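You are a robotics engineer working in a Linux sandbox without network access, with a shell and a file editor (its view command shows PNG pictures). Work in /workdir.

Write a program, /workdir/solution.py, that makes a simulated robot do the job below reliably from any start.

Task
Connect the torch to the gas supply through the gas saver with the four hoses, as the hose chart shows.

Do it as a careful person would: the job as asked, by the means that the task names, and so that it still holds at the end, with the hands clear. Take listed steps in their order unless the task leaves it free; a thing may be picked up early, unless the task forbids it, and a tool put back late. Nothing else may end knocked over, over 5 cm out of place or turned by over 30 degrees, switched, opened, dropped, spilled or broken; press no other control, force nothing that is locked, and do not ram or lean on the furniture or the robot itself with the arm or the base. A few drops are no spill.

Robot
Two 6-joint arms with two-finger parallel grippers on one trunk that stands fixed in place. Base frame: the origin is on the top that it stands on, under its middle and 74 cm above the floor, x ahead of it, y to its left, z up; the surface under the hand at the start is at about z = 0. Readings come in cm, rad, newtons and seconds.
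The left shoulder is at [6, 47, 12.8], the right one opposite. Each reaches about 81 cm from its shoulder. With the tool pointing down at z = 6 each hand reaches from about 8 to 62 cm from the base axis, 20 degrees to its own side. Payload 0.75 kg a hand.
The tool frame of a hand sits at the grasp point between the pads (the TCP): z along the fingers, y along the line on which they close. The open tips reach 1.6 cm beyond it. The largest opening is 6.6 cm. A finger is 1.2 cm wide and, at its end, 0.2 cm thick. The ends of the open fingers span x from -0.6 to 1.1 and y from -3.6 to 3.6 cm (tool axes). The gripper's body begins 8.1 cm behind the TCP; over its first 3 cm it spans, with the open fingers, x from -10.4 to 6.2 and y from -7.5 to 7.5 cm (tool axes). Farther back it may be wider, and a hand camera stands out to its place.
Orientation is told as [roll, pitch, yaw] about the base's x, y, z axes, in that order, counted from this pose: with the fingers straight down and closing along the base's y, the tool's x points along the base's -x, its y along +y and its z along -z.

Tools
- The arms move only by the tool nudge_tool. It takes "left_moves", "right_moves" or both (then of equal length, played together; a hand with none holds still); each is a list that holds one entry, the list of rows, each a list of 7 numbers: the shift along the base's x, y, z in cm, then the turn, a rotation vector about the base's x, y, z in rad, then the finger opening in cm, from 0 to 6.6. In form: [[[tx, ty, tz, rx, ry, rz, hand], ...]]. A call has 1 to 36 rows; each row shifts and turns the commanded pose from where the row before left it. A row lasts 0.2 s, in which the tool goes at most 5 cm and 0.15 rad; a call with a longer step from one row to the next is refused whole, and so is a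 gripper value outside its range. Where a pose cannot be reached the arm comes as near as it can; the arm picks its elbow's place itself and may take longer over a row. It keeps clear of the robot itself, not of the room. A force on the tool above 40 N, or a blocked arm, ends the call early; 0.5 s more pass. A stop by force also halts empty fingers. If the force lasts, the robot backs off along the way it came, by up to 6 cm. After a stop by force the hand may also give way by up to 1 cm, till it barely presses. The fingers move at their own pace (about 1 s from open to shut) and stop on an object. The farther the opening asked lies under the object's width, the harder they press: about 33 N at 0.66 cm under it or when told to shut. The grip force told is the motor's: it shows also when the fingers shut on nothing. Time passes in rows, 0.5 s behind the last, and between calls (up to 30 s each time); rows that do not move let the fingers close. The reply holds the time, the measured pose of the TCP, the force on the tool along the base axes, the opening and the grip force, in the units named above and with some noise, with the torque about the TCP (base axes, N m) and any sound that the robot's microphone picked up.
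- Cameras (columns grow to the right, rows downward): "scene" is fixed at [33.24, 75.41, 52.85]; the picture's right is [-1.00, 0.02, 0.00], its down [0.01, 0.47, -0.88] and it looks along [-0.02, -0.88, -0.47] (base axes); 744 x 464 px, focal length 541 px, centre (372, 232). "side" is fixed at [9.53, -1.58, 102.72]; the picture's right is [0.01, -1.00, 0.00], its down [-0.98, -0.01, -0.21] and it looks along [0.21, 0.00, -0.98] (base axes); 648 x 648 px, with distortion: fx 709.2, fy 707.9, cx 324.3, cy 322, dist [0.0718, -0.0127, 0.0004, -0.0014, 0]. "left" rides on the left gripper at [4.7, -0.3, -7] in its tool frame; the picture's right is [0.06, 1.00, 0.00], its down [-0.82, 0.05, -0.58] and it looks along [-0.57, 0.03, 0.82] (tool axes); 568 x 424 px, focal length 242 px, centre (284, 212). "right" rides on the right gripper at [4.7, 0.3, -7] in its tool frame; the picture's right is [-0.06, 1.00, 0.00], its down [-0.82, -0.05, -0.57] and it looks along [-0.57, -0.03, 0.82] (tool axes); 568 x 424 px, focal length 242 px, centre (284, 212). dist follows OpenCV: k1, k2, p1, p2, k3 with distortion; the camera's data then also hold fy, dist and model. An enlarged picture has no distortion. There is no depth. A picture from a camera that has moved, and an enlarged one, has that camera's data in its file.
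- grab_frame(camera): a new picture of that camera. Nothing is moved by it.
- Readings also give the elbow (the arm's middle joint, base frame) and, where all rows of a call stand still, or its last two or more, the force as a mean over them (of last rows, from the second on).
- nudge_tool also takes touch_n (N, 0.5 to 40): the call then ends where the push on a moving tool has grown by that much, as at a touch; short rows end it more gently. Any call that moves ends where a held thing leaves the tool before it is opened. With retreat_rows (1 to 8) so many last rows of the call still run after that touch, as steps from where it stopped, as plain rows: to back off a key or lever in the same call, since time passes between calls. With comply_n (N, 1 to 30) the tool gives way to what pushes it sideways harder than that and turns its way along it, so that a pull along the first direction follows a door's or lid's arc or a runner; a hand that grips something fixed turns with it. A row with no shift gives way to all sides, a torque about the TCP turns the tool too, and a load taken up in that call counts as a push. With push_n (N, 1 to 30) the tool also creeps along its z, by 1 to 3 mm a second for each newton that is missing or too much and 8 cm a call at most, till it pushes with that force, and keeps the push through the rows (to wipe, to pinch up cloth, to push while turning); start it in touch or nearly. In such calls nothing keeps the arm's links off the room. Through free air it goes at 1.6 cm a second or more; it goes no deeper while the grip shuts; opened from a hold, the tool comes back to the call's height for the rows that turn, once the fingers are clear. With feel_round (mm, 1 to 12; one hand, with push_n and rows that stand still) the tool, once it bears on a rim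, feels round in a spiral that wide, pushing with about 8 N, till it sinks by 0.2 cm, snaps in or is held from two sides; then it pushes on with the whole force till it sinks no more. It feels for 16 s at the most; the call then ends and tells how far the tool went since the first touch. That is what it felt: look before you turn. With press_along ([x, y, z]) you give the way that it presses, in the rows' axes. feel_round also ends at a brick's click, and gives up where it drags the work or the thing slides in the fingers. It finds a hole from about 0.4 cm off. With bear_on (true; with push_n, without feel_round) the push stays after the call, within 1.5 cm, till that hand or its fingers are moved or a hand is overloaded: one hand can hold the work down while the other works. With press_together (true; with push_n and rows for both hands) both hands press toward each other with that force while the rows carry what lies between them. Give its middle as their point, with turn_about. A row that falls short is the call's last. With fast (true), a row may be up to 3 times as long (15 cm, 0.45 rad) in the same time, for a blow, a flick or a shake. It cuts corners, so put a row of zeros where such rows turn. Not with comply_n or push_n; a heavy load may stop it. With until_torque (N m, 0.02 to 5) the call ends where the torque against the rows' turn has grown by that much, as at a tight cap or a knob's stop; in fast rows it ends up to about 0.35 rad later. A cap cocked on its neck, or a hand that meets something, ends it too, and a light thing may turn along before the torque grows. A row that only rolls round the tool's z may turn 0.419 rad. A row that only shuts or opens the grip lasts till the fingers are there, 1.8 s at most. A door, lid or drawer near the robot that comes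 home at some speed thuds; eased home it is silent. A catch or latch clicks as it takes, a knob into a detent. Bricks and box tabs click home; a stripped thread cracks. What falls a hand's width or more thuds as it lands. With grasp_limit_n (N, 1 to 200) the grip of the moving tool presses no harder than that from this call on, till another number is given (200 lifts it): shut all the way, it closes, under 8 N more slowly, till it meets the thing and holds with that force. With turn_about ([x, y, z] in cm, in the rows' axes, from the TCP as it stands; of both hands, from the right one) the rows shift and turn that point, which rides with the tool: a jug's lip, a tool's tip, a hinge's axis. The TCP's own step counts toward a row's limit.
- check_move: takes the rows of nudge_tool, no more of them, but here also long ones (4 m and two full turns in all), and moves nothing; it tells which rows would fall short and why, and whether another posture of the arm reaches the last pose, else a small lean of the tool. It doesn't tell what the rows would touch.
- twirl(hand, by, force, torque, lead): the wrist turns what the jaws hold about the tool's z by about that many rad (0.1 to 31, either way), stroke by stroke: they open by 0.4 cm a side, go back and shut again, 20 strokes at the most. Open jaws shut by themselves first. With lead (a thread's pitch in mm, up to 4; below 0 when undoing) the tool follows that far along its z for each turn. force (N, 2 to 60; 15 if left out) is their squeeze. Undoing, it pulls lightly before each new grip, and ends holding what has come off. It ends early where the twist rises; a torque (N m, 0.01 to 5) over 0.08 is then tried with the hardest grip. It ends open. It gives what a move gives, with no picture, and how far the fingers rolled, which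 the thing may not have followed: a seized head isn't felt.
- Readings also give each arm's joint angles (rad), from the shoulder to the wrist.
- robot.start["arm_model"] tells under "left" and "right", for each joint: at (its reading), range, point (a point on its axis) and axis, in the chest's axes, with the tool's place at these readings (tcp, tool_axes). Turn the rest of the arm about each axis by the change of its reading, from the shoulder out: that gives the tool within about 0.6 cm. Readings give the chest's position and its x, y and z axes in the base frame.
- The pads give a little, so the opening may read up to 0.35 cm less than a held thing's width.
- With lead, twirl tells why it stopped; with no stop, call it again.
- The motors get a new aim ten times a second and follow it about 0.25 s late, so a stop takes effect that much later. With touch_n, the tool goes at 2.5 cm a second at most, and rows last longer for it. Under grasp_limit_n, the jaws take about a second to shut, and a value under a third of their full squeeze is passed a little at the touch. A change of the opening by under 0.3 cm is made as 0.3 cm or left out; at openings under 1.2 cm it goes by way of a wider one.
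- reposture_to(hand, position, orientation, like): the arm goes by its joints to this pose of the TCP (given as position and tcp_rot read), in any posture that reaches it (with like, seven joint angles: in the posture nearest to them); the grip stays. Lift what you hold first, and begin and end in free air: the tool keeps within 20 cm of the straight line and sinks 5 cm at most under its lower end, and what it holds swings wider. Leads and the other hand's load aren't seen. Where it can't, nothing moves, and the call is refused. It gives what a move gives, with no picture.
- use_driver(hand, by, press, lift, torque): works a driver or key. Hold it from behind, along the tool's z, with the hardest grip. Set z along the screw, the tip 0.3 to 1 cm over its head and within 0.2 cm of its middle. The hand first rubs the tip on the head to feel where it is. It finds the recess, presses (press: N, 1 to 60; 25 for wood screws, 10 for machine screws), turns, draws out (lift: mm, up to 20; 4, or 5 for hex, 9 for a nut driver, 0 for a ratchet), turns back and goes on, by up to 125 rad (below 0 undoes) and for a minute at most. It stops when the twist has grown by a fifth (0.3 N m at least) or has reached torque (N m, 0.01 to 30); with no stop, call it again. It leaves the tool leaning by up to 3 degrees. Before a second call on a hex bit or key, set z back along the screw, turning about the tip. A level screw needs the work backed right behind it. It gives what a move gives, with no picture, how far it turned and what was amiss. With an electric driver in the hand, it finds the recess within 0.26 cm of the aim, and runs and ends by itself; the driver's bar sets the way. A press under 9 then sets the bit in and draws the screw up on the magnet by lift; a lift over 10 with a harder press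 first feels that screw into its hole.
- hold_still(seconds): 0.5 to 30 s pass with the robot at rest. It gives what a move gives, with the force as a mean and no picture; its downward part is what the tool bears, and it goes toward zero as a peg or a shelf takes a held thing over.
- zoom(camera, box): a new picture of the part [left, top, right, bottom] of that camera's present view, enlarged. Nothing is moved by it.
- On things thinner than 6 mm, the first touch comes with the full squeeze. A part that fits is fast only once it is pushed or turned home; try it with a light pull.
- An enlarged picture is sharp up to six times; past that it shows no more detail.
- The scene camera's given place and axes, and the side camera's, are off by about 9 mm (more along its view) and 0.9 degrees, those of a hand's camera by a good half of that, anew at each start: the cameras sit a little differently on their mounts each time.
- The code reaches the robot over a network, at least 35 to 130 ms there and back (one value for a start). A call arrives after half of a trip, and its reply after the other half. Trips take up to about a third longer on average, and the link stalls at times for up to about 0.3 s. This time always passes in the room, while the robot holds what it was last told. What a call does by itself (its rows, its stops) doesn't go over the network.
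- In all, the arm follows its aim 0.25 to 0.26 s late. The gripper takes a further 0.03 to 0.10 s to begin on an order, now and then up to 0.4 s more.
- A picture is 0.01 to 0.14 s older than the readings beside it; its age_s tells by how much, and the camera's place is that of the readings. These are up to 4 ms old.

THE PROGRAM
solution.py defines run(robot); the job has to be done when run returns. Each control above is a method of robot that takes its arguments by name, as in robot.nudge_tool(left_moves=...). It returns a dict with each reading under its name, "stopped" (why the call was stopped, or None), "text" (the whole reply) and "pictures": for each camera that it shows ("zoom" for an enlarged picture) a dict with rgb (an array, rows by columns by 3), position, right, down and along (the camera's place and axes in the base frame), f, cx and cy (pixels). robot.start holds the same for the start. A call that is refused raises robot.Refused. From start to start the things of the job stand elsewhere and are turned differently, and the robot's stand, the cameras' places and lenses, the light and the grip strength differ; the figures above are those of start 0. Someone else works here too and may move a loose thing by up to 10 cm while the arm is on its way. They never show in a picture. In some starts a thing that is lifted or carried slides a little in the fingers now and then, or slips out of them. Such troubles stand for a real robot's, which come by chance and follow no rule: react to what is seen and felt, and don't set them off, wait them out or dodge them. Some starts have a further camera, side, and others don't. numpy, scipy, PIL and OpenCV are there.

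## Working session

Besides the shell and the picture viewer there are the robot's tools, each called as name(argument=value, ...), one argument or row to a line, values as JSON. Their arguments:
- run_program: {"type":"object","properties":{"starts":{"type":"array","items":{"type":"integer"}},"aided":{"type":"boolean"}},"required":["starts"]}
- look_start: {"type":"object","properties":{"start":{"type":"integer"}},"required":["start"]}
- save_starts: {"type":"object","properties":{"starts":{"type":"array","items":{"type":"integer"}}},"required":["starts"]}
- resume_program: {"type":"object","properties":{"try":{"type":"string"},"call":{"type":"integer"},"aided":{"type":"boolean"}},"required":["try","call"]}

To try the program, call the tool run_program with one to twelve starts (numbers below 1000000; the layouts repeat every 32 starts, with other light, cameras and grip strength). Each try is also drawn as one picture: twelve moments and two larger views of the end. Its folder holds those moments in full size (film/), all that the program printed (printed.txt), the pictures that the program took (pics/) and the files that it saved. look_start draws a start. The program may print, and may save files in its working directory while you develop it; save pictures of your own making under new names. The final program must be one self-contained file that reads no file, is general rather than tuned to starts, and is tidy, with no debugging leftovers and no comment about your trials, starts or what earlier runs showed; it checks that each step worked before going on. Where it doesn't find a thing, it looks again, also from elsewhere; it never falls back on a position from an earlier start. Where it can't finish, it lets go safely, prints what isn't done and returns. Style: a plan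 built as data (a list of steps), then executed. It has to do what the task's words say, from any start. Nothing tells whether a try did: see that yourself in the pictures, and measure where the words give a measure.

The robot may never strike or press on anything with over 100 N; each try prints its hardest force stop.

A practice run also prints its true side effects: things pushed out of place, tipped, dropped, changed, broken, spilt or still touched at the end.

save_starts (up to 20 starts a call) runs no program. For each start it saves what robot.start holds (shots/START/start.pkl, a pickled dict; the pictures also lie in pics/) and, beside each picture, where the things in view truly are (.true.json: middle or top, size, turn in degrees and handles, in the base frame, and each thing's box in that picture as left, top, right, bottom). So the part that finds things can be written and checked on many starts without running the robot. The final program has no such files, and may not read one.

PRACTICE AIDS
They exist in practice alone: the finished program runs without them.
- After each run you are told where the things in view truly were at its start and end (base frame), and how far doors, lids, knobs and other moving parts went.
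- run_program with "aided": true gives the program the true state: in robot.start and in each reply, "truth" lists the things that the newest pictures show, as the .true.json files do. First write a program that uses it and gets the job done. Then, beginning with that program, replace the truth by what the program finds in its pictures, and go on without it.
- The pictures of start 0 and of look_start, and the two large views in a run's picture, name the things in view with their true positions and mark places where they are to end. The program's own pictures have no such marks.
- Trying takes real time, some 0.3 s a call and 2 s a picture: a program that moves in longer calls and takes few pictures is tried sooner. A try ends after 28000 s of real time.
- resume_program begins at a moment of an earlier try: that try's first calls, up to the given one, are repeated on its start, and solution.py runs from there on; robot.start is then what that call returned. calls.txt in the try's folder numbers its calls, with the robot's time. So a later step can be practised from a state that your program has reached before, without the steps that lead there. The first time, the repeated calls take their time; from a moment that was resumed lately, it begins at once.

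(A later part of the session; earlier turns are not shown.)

```bash
cd /workdir && ls && cat build.sh && wc -l prog/* && ls runs | tail -15
```

```text
__pycache__
build.sh
final_v1.py
final_v2.py
pics
prog
prog_v1
prog_v2
prog_v3
prog_v4
runs
shots
solution.py
src
start0
tools
v
#!/bin/bash
cd /workdir
if [ "$1" = final ]; then cat prog/[0-8]*.py | grep -v '#dbg$' | grep -v '^ *note(' > solution.py; else cat prog/[0-9]*.py > solution.py; fi
python -m py_compile solution.py && wc -l solution.py; date
  180 prog/0_base.py
  124 prog/1_find.py
  187 prog/2_fit.py
  203 prog/3_hand.py
  309 prog/4_bench.py
  324 prog/5_work.py
  109 prog/6_plan.py
   47 prog/9_debug.py
 1483 total
030_start22948
030_start23941
030_start24946
030_start25941
030_start26938
031_start17000
031_start21954
031_start28808
031_start29800
031_start30792
031_start31784
031_start33762
031_start34754
031_start36739
031_start37728
```

```bash
cd /workdir && cat prog/5_work*.py
```

```text
# ---------------------------------------------------------------- handling the hoses

def crowded(view, plug):
    """Whether the close picture shows something where a finger has to go down, or a hose that lies over the plug."""
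    def filled(zone, names):
        return sum(view.paint(name, plug.level().out(zone)) for name in names).mean() > 0.3

    beside = [grid(np.linspace(-0.8, 0.6, 8), side * np.array([1.3, 1.45, 1.6]), -0.3) for side in (-1, 1)]
    upon = [grid([1.35, 1.55, 1.75], [-0.4, 0, 0.4], 0.87), grid([2.5, 2.8, 3.1], 0, 0.3)]
    return any(filled(zone, (*COLOURS, 'brass')) for zone in beside) or any(filled(zone, COLOURS) for zone in upon)


def take_plug(bench, hand, end, tilt, socket):
    """Takes a plug by its hexagon and lifts it clear. Gives its pose in the hand, or None where it is hemmed in."""
    plug, colour = end.pose, end.colour
    hand.hover(plug, tilt)
    view = hand.look(plug.p, 14)
    found = search_near(view, plug_likeness, colour, plug, 2.6, 0.25)
    if found is None and socket.attempts % 2 == 0:
        raise Setback(f'the {colour} plug is not where it was seen')
    if found is None:
        return None
    plug, met = fit_plug(view, found, colour, 0.5)
    note('   hover', show(plug), met, 'moved', plug.p - end.pose.p)
    shift = (plug.p - end.pose.p) * [1, 1, 0]
    end.pose, end.path = plug.level(), end.path + shift
    missed = socket.missed_at is not None and norm(socket.missed_at - plug.p) < 1.5
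    slope = np.arcsin(plug.axis[2])
    propped, tilt = abs(slope) > 0.12, tilt + slope - np.clip(slope, -0.08, 0.08)
    covered = not propped and bench.crowding(end, end.pose, 1.3, above=1.8) > 0
    hemmed = missed or covered or met < (0.7 if propped else 0.8) or crowded(view, plug)
    last_resort = socket.attempts in range(5 if covered else 2, PLUG_TRIES, 3)
    note('   hemmed', missed, covered, crowded(view, plug), slope, hand.room(pinching(plug, tilt)))
    if met < 0.4 or abs(slope) > 0.5 or hand.room(pinching(plug, tilt)) < -2.5 or hemmed and not last_resort:
        return None
    socket.missed_at = plug.p
    for height, grip in ((3.0, 3.6), (1.3, 2.9)):
        hand.go(hand.with_lag(pinching(plug, tilt).shifted(height * Z)), grip=grip, pace=1.5, touch_n=18)
        plug, met = fit_plug(hand.look(plug.p, 8), plug, colour, 0.8)
        note('   down', show(plug), met, hand.pose.local(plug.p))
        if met < 0.4:
            raise Setback(f'the {colour} plug is no longer where it lay')
    hand.go(hand.with_lag(pinching(plug, tilt)), pace=0.7, touch_n=18)
    for _ in range(2):
        if norm(hand.pose.local(plug.p) - PINCH) > 0.15:
            hand.go(hand.with_lag(pinching(plug, tilt)), touch_n=18)
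    note('   at', hand.pose.local(plug.p), hand.force)
    hand.origin = hand.aimed
    hand.set_grip(0)
    if not 1.35 < hand.opening < 2.15:
        raise Setback(f'the fingers did not close on the {colour} plug alone')
    held, tip, socket.missed_at = hand.pose.inverse() @ plug, plug.out(TIP_END * X), None
    overhung = min(bench.crowding(end, plug.level().shifted(3 * plug.axis), 2.5), 2.5, hand.room(hand.pose))
    clear = hand.aimed.shifted(1.2 * Z - max(0, overhung, tip[0] + 2.5 - bench.face_line(tip)) * X)
    hand.origin = clear.shifted(-1.2 * Z)
    hand.go(hand.aimed.shifted(1.2 * Z), clear, clear.shifted(5.5 * Z), pace=1.5)
    return Pose(held.p * [1, 0, 1], held.R)


@dataclass
class Tug:
    """A hand's hold on a hose, at the k-th point of its path, and how it turns and shifts that spot."""
    cost: float
    hand: Hand
    tilt: float
    k: int
    spot: Pose
    angle: float = 0.0
    shift: np.ndarray = None

    def moved(self, pose):
        return pose.turned(turn(Z * self.angle), self.spot.p).shifted(self.shift)


def hose_holds(bench, end, places, sign):
    """The ways to take a hose at some places of its path, facing its plug or, with sign -1, facing away from it."""
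    for k in places:
        spot = heading_along(end.path[k], sign * (end.path[k - 2] - end.path[k + 2]))
        cost = 3 * bench.crowding(end, spot, 1.8) + 0.03 * k + 2.5 * (norm(bench.tugged - spot.p) < 2).sum()
        for hand, tilt in itertools.product(bench.hands, (0.3, 0.45, 0.15, 0.0, -0.2, -0.35)):
            grasp = pinching(spot, tilt)
            if abs(spot.heading) < 1.9 and hand.room(grasp) > 0.5 and not bench.in_the_way(grasp):
                yield Tug(cost + abs(tilt - TILT) - 0.1 * min(hand.room(grasp), 5), hand, tilt, k, spot)


def tugs(bench, end, socket, snag):
    """The tugs that would bring a plug elsewhere: carrying it by the hose close behind it, or dragging it from afar."""
    path, near_row = end.path, bench.in_the_way(pinching(end.pose.shifted(3 * X), TILT))
    shifts = [length * turn(Z * np.pi * k / 6) @ X for length in (4.5, 7, 10, 13) for k in range(12)]
    for places, sign in itertools.product(np.split(np.arange(max(2, snag - 5), len(path) - 18), [5, 15, 25]), (1, -1)):
        hold = min(hose_holds(bench, end, places, sign), key=lambda tug: tug.cost, default=None)
        if hold is None:
            continue
        spot, carried = hold.spot, hold.k < 7 and not snag
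        for angle, shift in itertools.product({0, carried * -np.clip(end.pose.heading, -1.4, 1.4)}, shifts):
            tug, backward = replace(hold, angle=angle, shift=shift), unit(shift) @ unit(spot.p - end.pose.p) > 0.7
            grasp = tug.moved(pinching(spot, tug.tilt))
            if tug.hand.room(grasp) < 0.5 or bench.in_the_way(grasp.shifted(2 * X)):
                continue
            if not (backward or carried and (not near_row or unit(shift)[0] < -0.7)):
                continue
            j = max(2, int(shift @ unit(spot.p - end.pose.p) / HOSE_STEP) - 4)
            plug = tug.moved(end.pose) if carried else heading_along(path[j], path[j - 2] - path[j + 2])
            plug = plug.shifted((PLUG_HEIGHT - plug.p[2]) * Z)
            slack = max(0.85 * HOSE_STEP * (len(path) - tug.k), norm(spot.p - path[-1]))
            strain = (10 if end.other.socket else 2) * (norm(spot.p + shift - path[-1]) > slack)
            unserved = any(bench.hold_for(plug.shifted(step * X), socket) is None for step in (-1, 1.5))
            brushing = max(bench.crowding(end, spot.shifted(share * shift), 0.8, above=1.8) for share in (0.3, 0.6, 1))
            awkward = 4 * unserved + bench.crowding(end, plug, 3.5) + abs(plug.heading) + 0.5 * max(0, snag - j)
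            repeats = (norm(bench.tugged - spot.p - shift) < 2).sum()
            curling = max(0, 9 - distances(path[tug.k + 22:], (spot.p + shift)[None]).min(initial=9))
            tug.cost += strain + 3 * brushing + awkward + repeats + 0.4 * curling + 0.08 * norm(shift) - carried
            yield tug


def pull_clear(bench, end, socket, snag):
    """Takes a hose and draws its plug to where a hand can get at it."""
    tug = min(tugs(bench, end, socket, snag), key=lambda tug: tug.cost, default=None)
    if tug is None:
        raise Setback(f'no hand gets at the {end.colour} hose')
    hand, tilt, spot, colour = tug.hand, tug.tilt, tug.spot, end.colour
    note('   tug', hand.name, tug.k, show(spot), tilt, tug.angle, tug.shift, tug.cost)
    bench.tugged = np.r_[bench.tugged, [spot.p, spot.p + tug.shift]]
    hand.hover(spot, tilt)
    for width, reach in ((10, 2.4), (18, 5.0)):
        view = hand.look(spot.p, width)
        found = search_near(view, hose_likeness, colour, spot, reach, 0.4)
        if found:
            break
    else:
        raise Setback(f'the {colour} hose does not lie free where it was seen')
    spot = fit_hose(view, found, colour, 0.4, 4.0)
    if bench.in_the_way(pinching(spot, tilt).shifted(-0.5 * X)):
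        raise Setback(f'the {colour} hose lies too near the sockets there')
    hand.go(hand.with_lag(pinching(spot, tilt).shifted(3 * Z)), grip=2.6, touch_n=18)
    tug.spot = spot = fit_hose(hand.look(spot.p, 6), spot, colour, 0.6, 2.0)
    hand.move(hand.with_lag(pinching(spot, tilt).shifted(-0.5 * Z)), pace=0.5, touch_n=6)
    hand.origin = hand.aimed
    hand.set_grip(0)
    note('   hose grip', hand.opening, hand.pose.local(spot.p))
    if not 0.3 < hand.opening < 1.1:
        raise Setback(f'the fingers did not close on the {colour} hose alone')
    lifted = hand.pose.shifted(1.6 * Z)
    hand.move(lifted, pace=1.0)
    hand.move(tug.moved(lifted), pace=0.5, touch_n=15)
    note('   tugged', hand.pose.p - lifted.p, hand.force)
    hand.move(hand.aimed.shifted(-(0.9 + spot.p[2]) * Z), pace=0.5, touch_n=8)
    hand.set_grip(2.6)


def fit_socket(view, hand, socket, plug, colour, reach, firm=2000):
    """Measures a socket that a plug and the fingers partly hide. Gives its pose, or None."""
    def model(pose, eye):
        frame = pose.inverse()
        return open_to_view(socket_edges(eye, colour), eye, frame @ plug, frame @ hand.pose, hand.opening)

    seed = slide(view, socket, partial(model, socket), reach, reach / 2) if reach else socket
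    socket, met = fit(view, seed, partial(model, seed), (8, 5, 3, 3), (3, 3, 3, 2000, firm, firm))
    note('      socket', show(socket), met)
    return socket if met > 0.5 else None


class Insertion:
    """A plug in a hand on its way into a socket."""

    def __init__(self, hand, held, socket):
        self.hand, self.held, self.width, self.target = hand, held, hand.opening, socket
        self.colour, self.socket = socket.colour, socket.pose(hand)
        self.baseline, self.clicks = hand.force, hand.clicks

    @property
    def plug(self):
        return self.hand.pose @ self.held

    @property
    def tip(self):
        """The plug's tip in the socket's frame: depth, then the two ways across."""
        return self.socket.local(self.plug.out(TIP_END * X))

    @property
    def clicked(self):
        return self.hand.clicks > self.clicks

    @property
    def slant(self):
        return norm(np.cross(self.plug.axis, self.socket.axis))

    def lined_up(self, depth, R):
        """The hand's pose nearest to the axes R in which the plug is in line with the socket."""
        R = swing(R @ self.held.axis, self.socket.axis) @ R
        if not 0.08 < R[:, 2] @ self.socket.axis < 0.62:
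            raise Setback(f'the {self.colour} plug has swung round in the fingers')
        return Pose(self.socket.out(depth * X) - R @ self.held.out(TIP_END * X), R)

    def see_plug(self, view):
        if self.hand.opening < self.width - 0.55:
            raise Setback(f'the {self.colour} plug slipped out of the fingers')
        plug, met = fit(view, self.plug, partial(plug_edges, colour=self.colour), (6, 4, 3), (1, 1, 1, 10, 10, 10))
        if met < 0.7:
            plug, met = max((plug, met), fit_plug(view, self.plug, self.colour, 1.0), key=lambda result: result[1])
        self.met = met  #dbg
        if met < 0.4:
            raise Setback(f'the {self.colour} plug does not sit in the fingers as it should')
        self.held = self.hand.pose.inverse() @ plug

    def see(self, reach=0.0, firm=2000):
        """Measures the plug in the fingers and the socket in one picture. Tells whether the socket showed."""
        view = self.hand.look((self.plug.p + self.socket.p) / 2, 5 + 0.6 * norm(self.plug.p - self.socket.p))
        self.see_plug(view)
        socket = fit_socket(view, self.hand, self.socket, self.plug, self.colour, reach, firm)
        self.socket = socket or self.socket
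        note('   see', 'tip', self.tip, 'ang', np.degrees(self.socket.R.T @ self.plug.axis)[1:].round(1), 'met', round(self.met, 2), 'held', self.held.p, 'tilt', self.hand.pose.R[0, 2], 'o', self.hand.opening, 'F', self.hand.force)
        return socket is not None

    def bring(self):
        """Carries the plug to a short way before the socket and measures the socket's axis from there."""
        hand = self.hand
        self.see_plug(hand.look(self.plug.p, 6))
        stance = tool(self.socket.heading, TILT, self.target.roll_for(hand))
        hand.travel(self.lined_up(-3.0, stance), grip=0, pace=2.0)
        for reach, firm in ((1.2, 2000), (0.4, 20)):
            seen = self.see(reach, firm)
            hand.run_up(hand.with_lag(self.lined_up(-2.2, stance)), self.socket.axis)
        if not self.see(0.3, 20) and not seen:
            raise Setback(f'{self.target} is hidden')
        self.target.poses[hand] = self.socket

    def line_up(self):
        hand = self.hand
        for _ in range(4):
            for _ in range(7):
                hand.run_up(hand.with_lag(self.lined_up(-0.35, hand.pose.R)), self.socket.axis)
                note('      up', self.tip)
                if norm(self.tip[1:]) < 0.06:
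                    break
            if norm(self.tip[1:]) > 0.35:
                raise Setback(f'something holds the {self.colour} plug off its way')
            if self.see() and norm(self.tip[1:]) < 0.08 and self.slant < 0.015 and self.tip[0] > -0.6:
                break
        self.baseline, self.clicks = hand.force, hand.clicks

    def enter(self):
        """Sets the tip before the bore and feels it in."""
        for width in (1.5, 2.0, 2.5, 2.5):
            self.bring()
            self.line_up()
            self.hand.play([np.zeros(6)] * 3, push_n=5, feel_round=width, press_along=self.socket.axis.tolist())
            self.see()
            if self.tip[0] > 0.2 and norm(self.tip[1:]) < 0.6 * self.tip[0]:
                return
            self.hand.go(self.hand.pose.shifted(-3 * self.socket.axis), pace=0.7)
        raise Setback(f'the {self.colour} plug did not find the bore')

    def press(self, push):
        """Sets the push along the socket's axis, with no force across it, and keeps the plug straight."""
        hand, tip = self.hand, self.plug.out(TIP_END * X)
        wanted = self.baseline * (push > 0) - push * self.socket.axis
        straight = hand.aimed.turned(swing(self.plug.axis, self.socket.axis), tip)
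        hand.move(hand.adding(hand.force - wanted, tip, straight), pace=0.3, rest=3)
        note('      press', push, 'tip', self.tip, 'ang', np.degrees(self.socket.R.T @ self.plug.axis)[1:].round(1), 'F', hand.force, 'o', hand.opening, self.clicked)

    def push_home(self, watching=True):
        """Pushes harder by steps till the plug clicks or the hand has gone all the way; then eases off and lets go."""
        self.target.state, limit = 'entered', HOME_DEPTH + (0.3 if watching else 1.0)
        try:
            for push in (2, 6, 10, 14, 18, 21, 24, 27, 30, 34, 38):
                pushing = (self.baseline - self.hand.force) @ self.socket.axis
                if self.clicked or self.tip[0] > limit or pushing > 28 or norm(self.hand.force) > 33:
                    break
                self.press(push)
                if watching and push in (2, 10, 18, 24) and not self.clicked:
                    self.see()
        finally:
            self.press(0)
            note('RESULT', self.target, self.clicked, self.tip)
            self.hand.set_grip(3.6)


def inspect(hand, socket):
    """Looks from close by whether a socket's plug is home, only entered or missing. Gives the plug's pose."""
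    for back in (3.5, 5.5, 8.0):
        expected = socket.plug_at(HOME_DEPTH - 0.2, hand)
        hand.travel(pinching(expected, TILT, socket.roll_for(hand)).drawn_back(back), 4.5)
        view = hand.look(expected.out(1.3 * X), 8)
        plug, met = fit_plug(view, expected, socket.colour, 1.2)
        note('   inspect', socket, met, expected.local(plug.p))
        if met < 0.45 or norm(expected.local(plug.out(TIP_END * X))[1:]) > 1.3:
            continue
        mouth = fit_socket(view, hand, socket.pose(hand), plug, socket.colour, 1.0)
        if mouth is None:
            continue
        eye, nut = mouth.local(view.eye.p), mouth.local(plug.out(NUT_END * X))
        on_axis = eye + (nut - eye) * (eye[1:] @ (eye - nut)[1:]) / norm((eye - nut)[1:]) ** 2
        depth = on_axis[0] + TIP_END - NUT_END
        note('   DEPTH', depth, on_axis, nut)
        if depth > 0.2 and norm(on_axis[1:]) < 0.4:
            socket.state, socket.poses[hand] = 'home' if depth > LATCHED_DEPTH else 'entered', mouth
            return plug
    socket.state = 'empty'
    raise Setback(f'{socket} holds no plug')


def push_again(hand, socket, plug):
    """Takes a plug that sticks in the bore just behind its hexagon, where the fingers cannot slide, and pushes on."""
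    hand.set_grip(3.4)
    for back in (1.8, -0.2, -0.2, -0.2, -0.2):
        grasp = pinching(plug @ Pose(-1.9 * X), TILT, socket.roll_for(hand)).drawn_back(back)
        hand.run_up(hand.with_lag(grasp), plug.axis)
        plug, met = fit_plug(hand.look(plug.p, 8), plug, socket.colour, 0.6)
        note('   again', met, hand.pose.local(plug.p), hand.force)
        if met < 0.4:
            raise Setback(f'the plug in {socket} is no longer seen')
        if back < 0 and norm(hand.pose.p - grasp.p) < 0.1:
            break
    unloaded = hand.force
    hand.set_grip(0)
    if not 0.7 < hand.opening < 2.15:
        hand.set_grip(3.6)
        raise Setback(f'the fingers did not close on the plug in {socket}')
    work = Insertion(hand, hand.pose.inverse() @ plug, socket)
    work.baseline = unloaded
    work.push_home(watching=False)
```

```bash
cd /workdir && cat prog/0_base.py prog/3_hand.py
```

```text
"""Connects the torch to the gas supply through the gas saver with the four hoses.

The hand cameras find the sockets and the plugs and follow each hose from end to end. Each plug is taken by its
hexagon, brought before its socket by sight, felt into the bore and pushed till it clicks. Lengths are in cm.
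"""
import itertools
from dataclasses import dataclass, field, replace
from functools import cached_property, partial
from typing import Callable

import cv2
import numpy as np
from scipy.ndimage import gaussian_filter1d
from scipy.optimize import least_squares
from scipy.spatial.transform import Rotation

X, Y, Z = np.eye(3)

# The pairs of sockets from left to right, and which of them the hose chart joins, like colour to like.
PORTS = ('supply', 'gas saver IN', 'gas saver OUT', 'torch')
CHART = (('supply', 'gas saver IN'), ('gas saver OUT', 'torch'))
COLOURS = ('red', 'blue')

# A plug's frame lies in the middle of its coloured hexagon, a socket's in its face; x runs the way the plug goes in.
HEX_R, BODY_END, NUT_END, TIP_END, FERRULE_R, FERRULE_END, HOSE_R = 1.0, 1.05, 1.95, 3.35, 0.56, -2.25, 0.4
BORE_R, RING_R, BARREL_R, COLLAR_R, COLLAR_FRONT, COLLAR_BACK = 0.445, 0.513, 1.02, 1.145, 0.36, 1.15
PLUG_HEIGHT, SOCKET_HEIGHT, SUPPLY_HEIGHT = 0.87, 4.5, 15.5
HOME_DEPTH, LATCHED_DEPTH = 1.35, 1.2
HOSE_LENGTH, HOSE_STEP = {'red': 28.7, 'blue': 46.3}, 0.7

# How red, green and blue change from a part to what lies beside it.
TINT = {'red': np.array([0.63, -1.0, 0.37]), 'blue': np.array([-0.7, 0.0, 0.7])}
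BRASS, LIGHT, ANY = np.array([0.5, 0.5, -1.0]), np.ones(3) / 3, np.zeros(3)

TOOL_DOWN = np.diag([-1.0, 1.0, -1.0])
PINCH = np.array([0.35, 0.0, 1.0])
TILT, TRAVEL_HEIGHT = 0.3, 12.5
WRIST_BACK, ARM_LINK, ARM_REACH, WALL_BEYOND_ROW = 20.0, 30.2, 59.5, 22.5
WRIST_ROLL, SHOULDER_GIVE, TRUNK_SLOPE = 2.8, 0.14, 0.28
PLUG_TRIES = 12


class Setback(Exception):
    """A step did not work out and has to be begun anew."""


# ---------------------------------------------------------------- geometry

def norm(v):
    return np.linalg.norm(v, axis=-1)


def unit(v):
    return v / np.maximum(norm(v)[..., None], 1e-9)


def turn(vector):
    return Rotation.from_rotvec(vector).as_matrix()


def turn_of(R):
    return Rotation.from_matrix(R).as_rotvec()


def swing(a, b):
    """The shortest turn that takes the direction a to the direction b."""
    across = np.cross(a, b)
    return turn(unit(across) * np.arctan2(norm(across), a @ b))


def distances(points, others):
    """How far each point lies from the nearest of the others, seen from above."""
    return norm(points[:, None, :2] - others[:, :2]).min(1, initial=99.0)


def tool(heading, tilt, roll=0.0):
    """The tool's axes with the fingers tilted forward along a heading and rolled about it."""
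    return turn(Z * heading) @ turn(X * roll) @ turn(-Y * tilt) @ TOOL_DOWN


def grid(xs, ys, zs):
    return np.stack(np.meshgrid(xs, ys, zs), -1).reshape(-1, 3).astype(float)


class Pose:
    def __init__(self, p=(0, 0, 0), R=np.eye(3)):
        self.p, self.R = np.array(p, float), np.array(R, float)

    def __matmul__(self, other):
        return Pose(self.p + self.R @ other.p, self.R @ other.R)

    def inverse(self):
        return Pose(-self.p @ self.R, self.R.T)

    def out(self, points):
        return self.p + points @ self.R.T

    def local(self, points):
        return (points - self.p) @ self.R

    def shifted(self, step):
        return Pose(self.p + step, self.R)

    def turned(self, R, about):
        return Pose(about + R @ (self.p - about), R @ self.R)

    def drawn_back(self, length):
        return self.shifted(-length * self.R[:, 2])

    def level(self):
        return Pose(self.p, turn(Z * self.heading))

    @property
    def axis(self):
        return self.R[:, 0]

    @property
    def heading(self):
        return np.arctan2(self.R[1, 0], self.R[0, 0])


def heading_along(point, way):
    return Pose(point, turn(Z * np.arctan2(way[1], way[0])))


def pinching(thing, tilt, roll=0.0):
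    """The hand's pose when it holds a thing between its pads."""
    R = tool(thing.heading, tilt, roll)
    return Pose(thing.p - R @ PINCH, R)


# ---------------------------------------------------------------- pictures

def eye_of(picture):
    axes = np.array([picture['right'], picture['down'], picture['along']]).T
    return Pose(picture['position'], Rotation.from_matrix(axes).as_matrix())


class View:
    def __init__(self, picture, eye, balance):
        self.rgb = (np.asarray(picture['rgb']) * balance).astype(np.float32)
        self.eye, self.f, self.centre = eye, picture['f'], np.array([picture['cx'], picture['cy']])

    @cached_property
    def paints(self):
        """How red, blue and brassy each pixel is, from 0 to 1, and how light."""
        r, g, b = np.moveaxis(cv2.GaussianBlur(self.rgb, (0, 0), 0.6), 2, 0)
        redness = (r - np.maximum(g, b)) / (r + 20)
        red = np.clip((redness - 0.25) / 0.15, 0, 1)
        blue = np.clip(((b - np.maximum(r, g)) / (b + 20) - 0.12) / 0.12, 0, 1)
        brass = np.clip(((np.minimum(r, g) - b) / (g + 20) - 0.1) / 0.12, 0, 1) * np.clip((0.55 - redness) / 0.12, 0, 1)
        glare = np.clip((g - 190) / 30, 0, 0.7)
        return {'red': red, 'blue': blue, 'brass': np.maximum(brass, glare), 'light': (r + g + b) / 3}

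    def project(self, points):
        q = self.eye.local(points)
        return self.centre + self.f * q[..., :2] / np.maximum(q[..., 2:], 0.1)

    def ray(self, uv):
        return self.eye.R @ np.append((uv - self.centre) / self.f, 1)

    def depth(self, point):
        return self.eye.local(point)[2]

    def at_height(self, point, height):
        """The point at that height that lies in the same line of sight."""
        return self.eye.p + (point - self.eye.p) * (height - self.eye.p[2]) / (point[..., 2:] - self.eye.p[2])

    def shows(self, uv, margin=2):
        return ((uv > margin) & (uv < np.array(self.rgb.shape[1::-1]) - margin)).all(-1)

    def sample(self, uv, image):
        flat = (uv - 0.5).astype(np.float32).reshape(-1, 1, 2)
        parts = [cv2.remap(image, part, None, cv2.INTER_LINEAR, borderMode=cv2.BORDER_REPLICATE)
                 for part in np.array_split(flat, 1 + len(flat) // 30000)]
        return np.concatenate(parts).reshape(uv.shape[:-1] + image.shape[2:])

    def paint(self, name, points):
        uv = self.project(points)
        return self.sample(uv, self.paints[name]) * self.shows(uv, 0)


# ---------------------------------------------------------------- a hand

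class Arm:
    STIFFNESS = np.array([82.0, 220.0, 258.0, 46.0, 148.0, 11.0])

    def __init__(self, model, chest):
        self.used = [k for k, (low, high) in enumerate(model['range']) if high > low]
        self.at = np.array(model['at'])[self.used]
        self.points = chest.out(np.array(model['point'])[self.used])
        self.axes = unit(np.array(model['axis'])[self.used] @ chest.R.T)
        self.shoulder = self.points[1]

    def elbow(self, wrist):
        half = (wrist - self.shoulder) / 2
        upward = unit(np.cross(half, np.cross(Z, half)))
        return self.shoulder + half + np.sqrt(max(ARM_LINK ** 2 - half @ half, 0)) * upward

    def jacobian(self, joints, point):
        """How each joint shifts and turns a point of the hand."""
        moved, columns = Pose(), []
        for on_axis, axis, angle in zip(self.points, self.axes, np.array(joints)[self.used] - self.at):
            columns.append(np.r_[np.cross(moved.R @ axis, point - moved.out(on_axis)), moved.R @ axis])
            moved = moved @ Pose().turned(turn(axis * angle), on_axis)
        return np.transpose(columns)


class Hand:
    OPEN = 6.6

    def __init__(self, robot, name):
        start = robot.start
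        self.robot, self.name, self.side = robot, name, {'left': 1, 'right': -1}[name]
        self.arm = Arm(start['arm_model'][name], Pose(start['chest position'], np.transpose(start['chest axes'])))
        self.offset, self.clicks = np.zeros(3), 0
        self.read(start)
        self.aim, self.origin, self.grip = self.reading, self.reading, self.OPEN
        self.wall = self.side * self.arm.shoulder[1] + 3
        self.mount = self.reading.inverse() @ eye_of(start['pictures'][name])
        self.askew, self.lens, self.balance, self.calibrated = Pose(), self.mount, np.ones(3), False

    def read(self, reply):
        own = {key.split('_', 1)[1]: value for key, value in reply.items() if key.startswith(self.name + '_')}
        axes = Rotation.from_euler('xyz', own['tcp_rot']).as_matrix() @ TOOL_DOWN
        self.reading = Pose(self.offset + own['position'], axes)
        self.stopped = bool(reply.get('stopped'))
        self.force = np.array(own['contact_force'] if self.stopped else own.get('mean force', own['contact_force']))
        self.opening, self.joints = own['opening'], own['joint angles']
        self.listen(reply)

    def listen(self, reply):
        sounds = [text for text in reply['text'].split('\n') if text.startswith('heard')]
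        self.clicks += sum('snap' in sound or 'click' in sound for sound in sounds)

    def correct(self, step):
        """Adds a step to this hand's readings from now on."""
        self.offset += step
        self.arm.points += step
        self.wall += self.side * step[1]
        self.reading, self.aim = self.reading.shifted(step), self.aim.shifted(step)

    @property
    def pose(self):
        return self.reading @ self.askew

    @property
    def aimed(self):
        return self.aim @ self.askew

    def room(self, pose):
        """How far the arm stays from the ends of its reach and roll, from the trunk and from the wall."""
        wrist = (pose @ self.askew.inverse()).drawn_back(WRIST_BACK).p
        arm, elbow = wrist - self.arm.shoulder, self.arm.elbow(wrist + max(0, TRAVEL_HEIGHT - pose.p[2]) * Z)
        roll = np.arctan2(-pose.R[0, 1], pose.R[1, 1]) - np.arctan2(arm[1], arm[0])
        return min(ARM_REACH - norm(arm), 20 * (WRIST_ROLL - abs(roll)), arm[0] + TRUNK_SLOPE * self.side * arm[1],
                   3 * (self.wall - self.side * elbow[1]))

    def look(self, point=None, width=None):
        """The whole picture, or an enlarged part of that width round a point."""
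        if point is None:
            reply = self.robot.grab_frame(camera=self.name)
        else:
            whole = self.robot.start['pictures'][self.name]
            size, q = np.array(whole['rgb'].shape[1::-1]), (self.pose @ self.lens).local(point)
            scale = whole['f'] / max(q[2], 1)
            box = size * np.clip(width * scale / size[0], 1 / 6, 1)
            corner = np.clip([whole['cx'], whole['cy']] + scale * q[:2] - box / 2, 0, size - box)
            reply = self.robot.zoom(camera=self.name, box=np.r_[corner, corner + box].tolist())
        picture = reply['pictures'][self.name if point is None else 'zoom']
        self.listen(reply)
        if 'heard' in reply['text']: note('HEARD IN LOOK', reply['text'][:300])  #dbg
        self.reading = eye_of(picture).shifted(self.offset) @ self.mount.inverse()
        return View(picture, self.pose @ self.lens, self.balance)

    def play(self, rows, **options):
        """Runs rows. Tells whether they all ran as given; where not, the aim is taken from the reading."""
        for first in range(0, len(rows), 36):
            part = [[*map(float, row), self.grip] for row in rows[first:first + 36]]
            reply = self.robot.nudge_tool(**{self.name + '_moves': [part]}, **options)
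            self.read(reply)
            trace_call(self, part, options, reply)  #dbg
            if self.stopped or 'out of reach' in reply['text']:
                self.aim = self.reading
                return False
            if 'push_n' in options:
                self.aim = self.adding(-self.force, self.reading.p, self.reading)
        return True

    def move(self, *goals, grip=None, pace=3.0, rest=1, **options):
        self.grip, rows = self.grip if grip is None else grip, []
        for goal in goals:
            goal = goal @ self.askew.inverse()
            step = np.r_[goal.p - self.aim.p, turn_of(goal.R @ self.aim.R.T)]
            count = int(max(norm(step[:3]) / pace, norm(step[3:]) / 0.12)) + 1
            rows += [step / count] * count
            self.aim = goal
        return self.play(rows + [np.zeros(6)] * rest, **options)

    def go(self, *goals, **how):
        """Moves through free air and checks that the hand got there."""
        if self.move(*goals, **how) or not self.stopped and self.move(goals[-1], **how):
            return
        if self.stopped or norm(self.pose.p - goals[-1].p) > 2.5:
            raise Setback(f'the {self.name} hand did not get to its place')

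    def travel(self, goal, grip, pace=3.0):
        """Goes over everything on the table to a goal, and straight down to it."""
        up, over = (pose.shifted(max(0, TRAVEL_HEIGHT - pose.p[2]) * Z) for pose in (self.aimed, goal))
        if up.p[2] > self.aimed.p[2] + 0.5:
            self.move(up, pace=pace, rest=0)
        self.go(over, goal, grip=grip, pace=pace)

    def hover(self, thing, tilt):
        """Goes to where the camera shows a thing that is to be taken, and the hose behind it."""
        grasp = pinching(thing, tilt)
        self.travel(grasp.shifted(10 * Z - np.clip(self.room(grasp), 0, 2.5) * thing.level().axis), 4.5)

    def set_grip(self, grip):
        self.move(grip=grip, rest=6)

    def with_lag(self, goal):
        """The aim that brings the hand to a goal if it trails its aim as it does now."""
        return Pose(goal.p + self.aim.p - self.reading.p, self.aim.R @ self.reading.R.T @ goal.R)

    def run_up(self, aim, way):
        """Comes to an aim along a way, each joint turning as it will further on, so that friction always acts alike."""
        J = self.arm.jacobian(self.joints, self.reading.p)
        rates = np.linalg.lstsq(J, np.r_[way, 0, 0, 0], rcond=None)[0]
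        slack = -J @ (np.sign(rates) * np.maximum(0.025 - 1.5 * np.abs(rates), 0))
        far = Pose(aim.p + slack[:3] - (1.5 + max(0, slack[:3] @ way)) * way, turn(slack[3:]) @ aim.R)
        self.go(far, far, aim.shifted(-0.8 * way), aim.shifted(-0.4 * way), aim, pace=1.5)

    def adding(self, force, point, aim):
        """The aim that adds a force at a point of the hand and leaves the hand where it is."""
        torques = self.arm.jacobian(self.joints, point)[:3].T @ force / 100
        step = self.arm.jacobian(self.joints, self.reading.p) @ (torques / self.arm.STIFFNESS)
        aim, pivot = Pose(aim.p + step[:3], turn(step[3:]) @ aim.R), self.arm.points[0]
        ahead, now = (unit((pose.p - pivot) * [1, 1, 0]) for pose in (aim, self.reading))
        give = np.cross(now, ahead)[2]
        return aim.turned(turn(Z * (np.clip(give, -SHOULDER_GIVE, SHOULDER_GIVE) - give)), pivot)

    def lookout(self, tilt, out=14.0, height=52.0, ahead=17.0, inward=0.0):
        R = tool(-self.side * inward, tilt)
        return Pose(np.array([ahead, out * self.side, height]) + WRIST_BACK * R[:, 2], R)

    def park(self):
        rest = self.lookout(0.1, out=30.0, height=50.0, ahead=27.0)
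        if norm(self.pose.p - rest.p) > 3 or self.grip < self.OPEN:
            self.travel(rest, self.OPEN)
            self.aim = self.reading

    def let_go(self):
        """Puts what the hand still holds back where it was taken, and takes the hand out of the way."""
        if self.grip == 0 and self.opening > 0.3 and self.pose.p[2] > 3.5:
            back = self.pose.shifted(-4 * X)
            over = [pose.shifted((TRAVEL_HEIGHT - pose.p[2]) * Z) for pose in (back, self.origin)]
            self.move(back, *over, self.origin.shifted(4 * Z), pace=1.5)
            self.move(self.origin.shifted(0.2 * Z), pace=0.5, touch_n=8)
        if self.grip == 0:
            self.set_grip(3.2)
        self.park()

    def learn_camera(self):
        """Takes the camera's white from the grey table, and its place on the hand from the fingertips."""
        best = (self.pose, 0.0)
        for tilt in (0.0, 0.22, 0.44):
            self.travel(self.lookout(tilt), self.OPEN)
            view = self.look()
            if tilt == 0:
                self.balance = self.balance * 130 / np.median(view.rgb[:140].reshape(-1, 3), 0)

            def model(_):
                return finger_edges(self.opening)

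            seed = slide(view, self.pose, model, 1.5, 1.5)
            fingers, met = fit(view, seed, model, (5, 3, 3), (1, 1, 1, 150, 150, 100))
            best = max(best, (self.pose.inverse() @ fingers, met), key=lambda result: result[1])
        self.park()
        if best[1] < 0.65:
            raise Setback(f'the {self.name} camera does not show the fingertips')
        self.lens, self.calibrated = self.lens.shifted(-best[0].p), True
        note(self.name, 'fingers', best[0].p, best[1])
```

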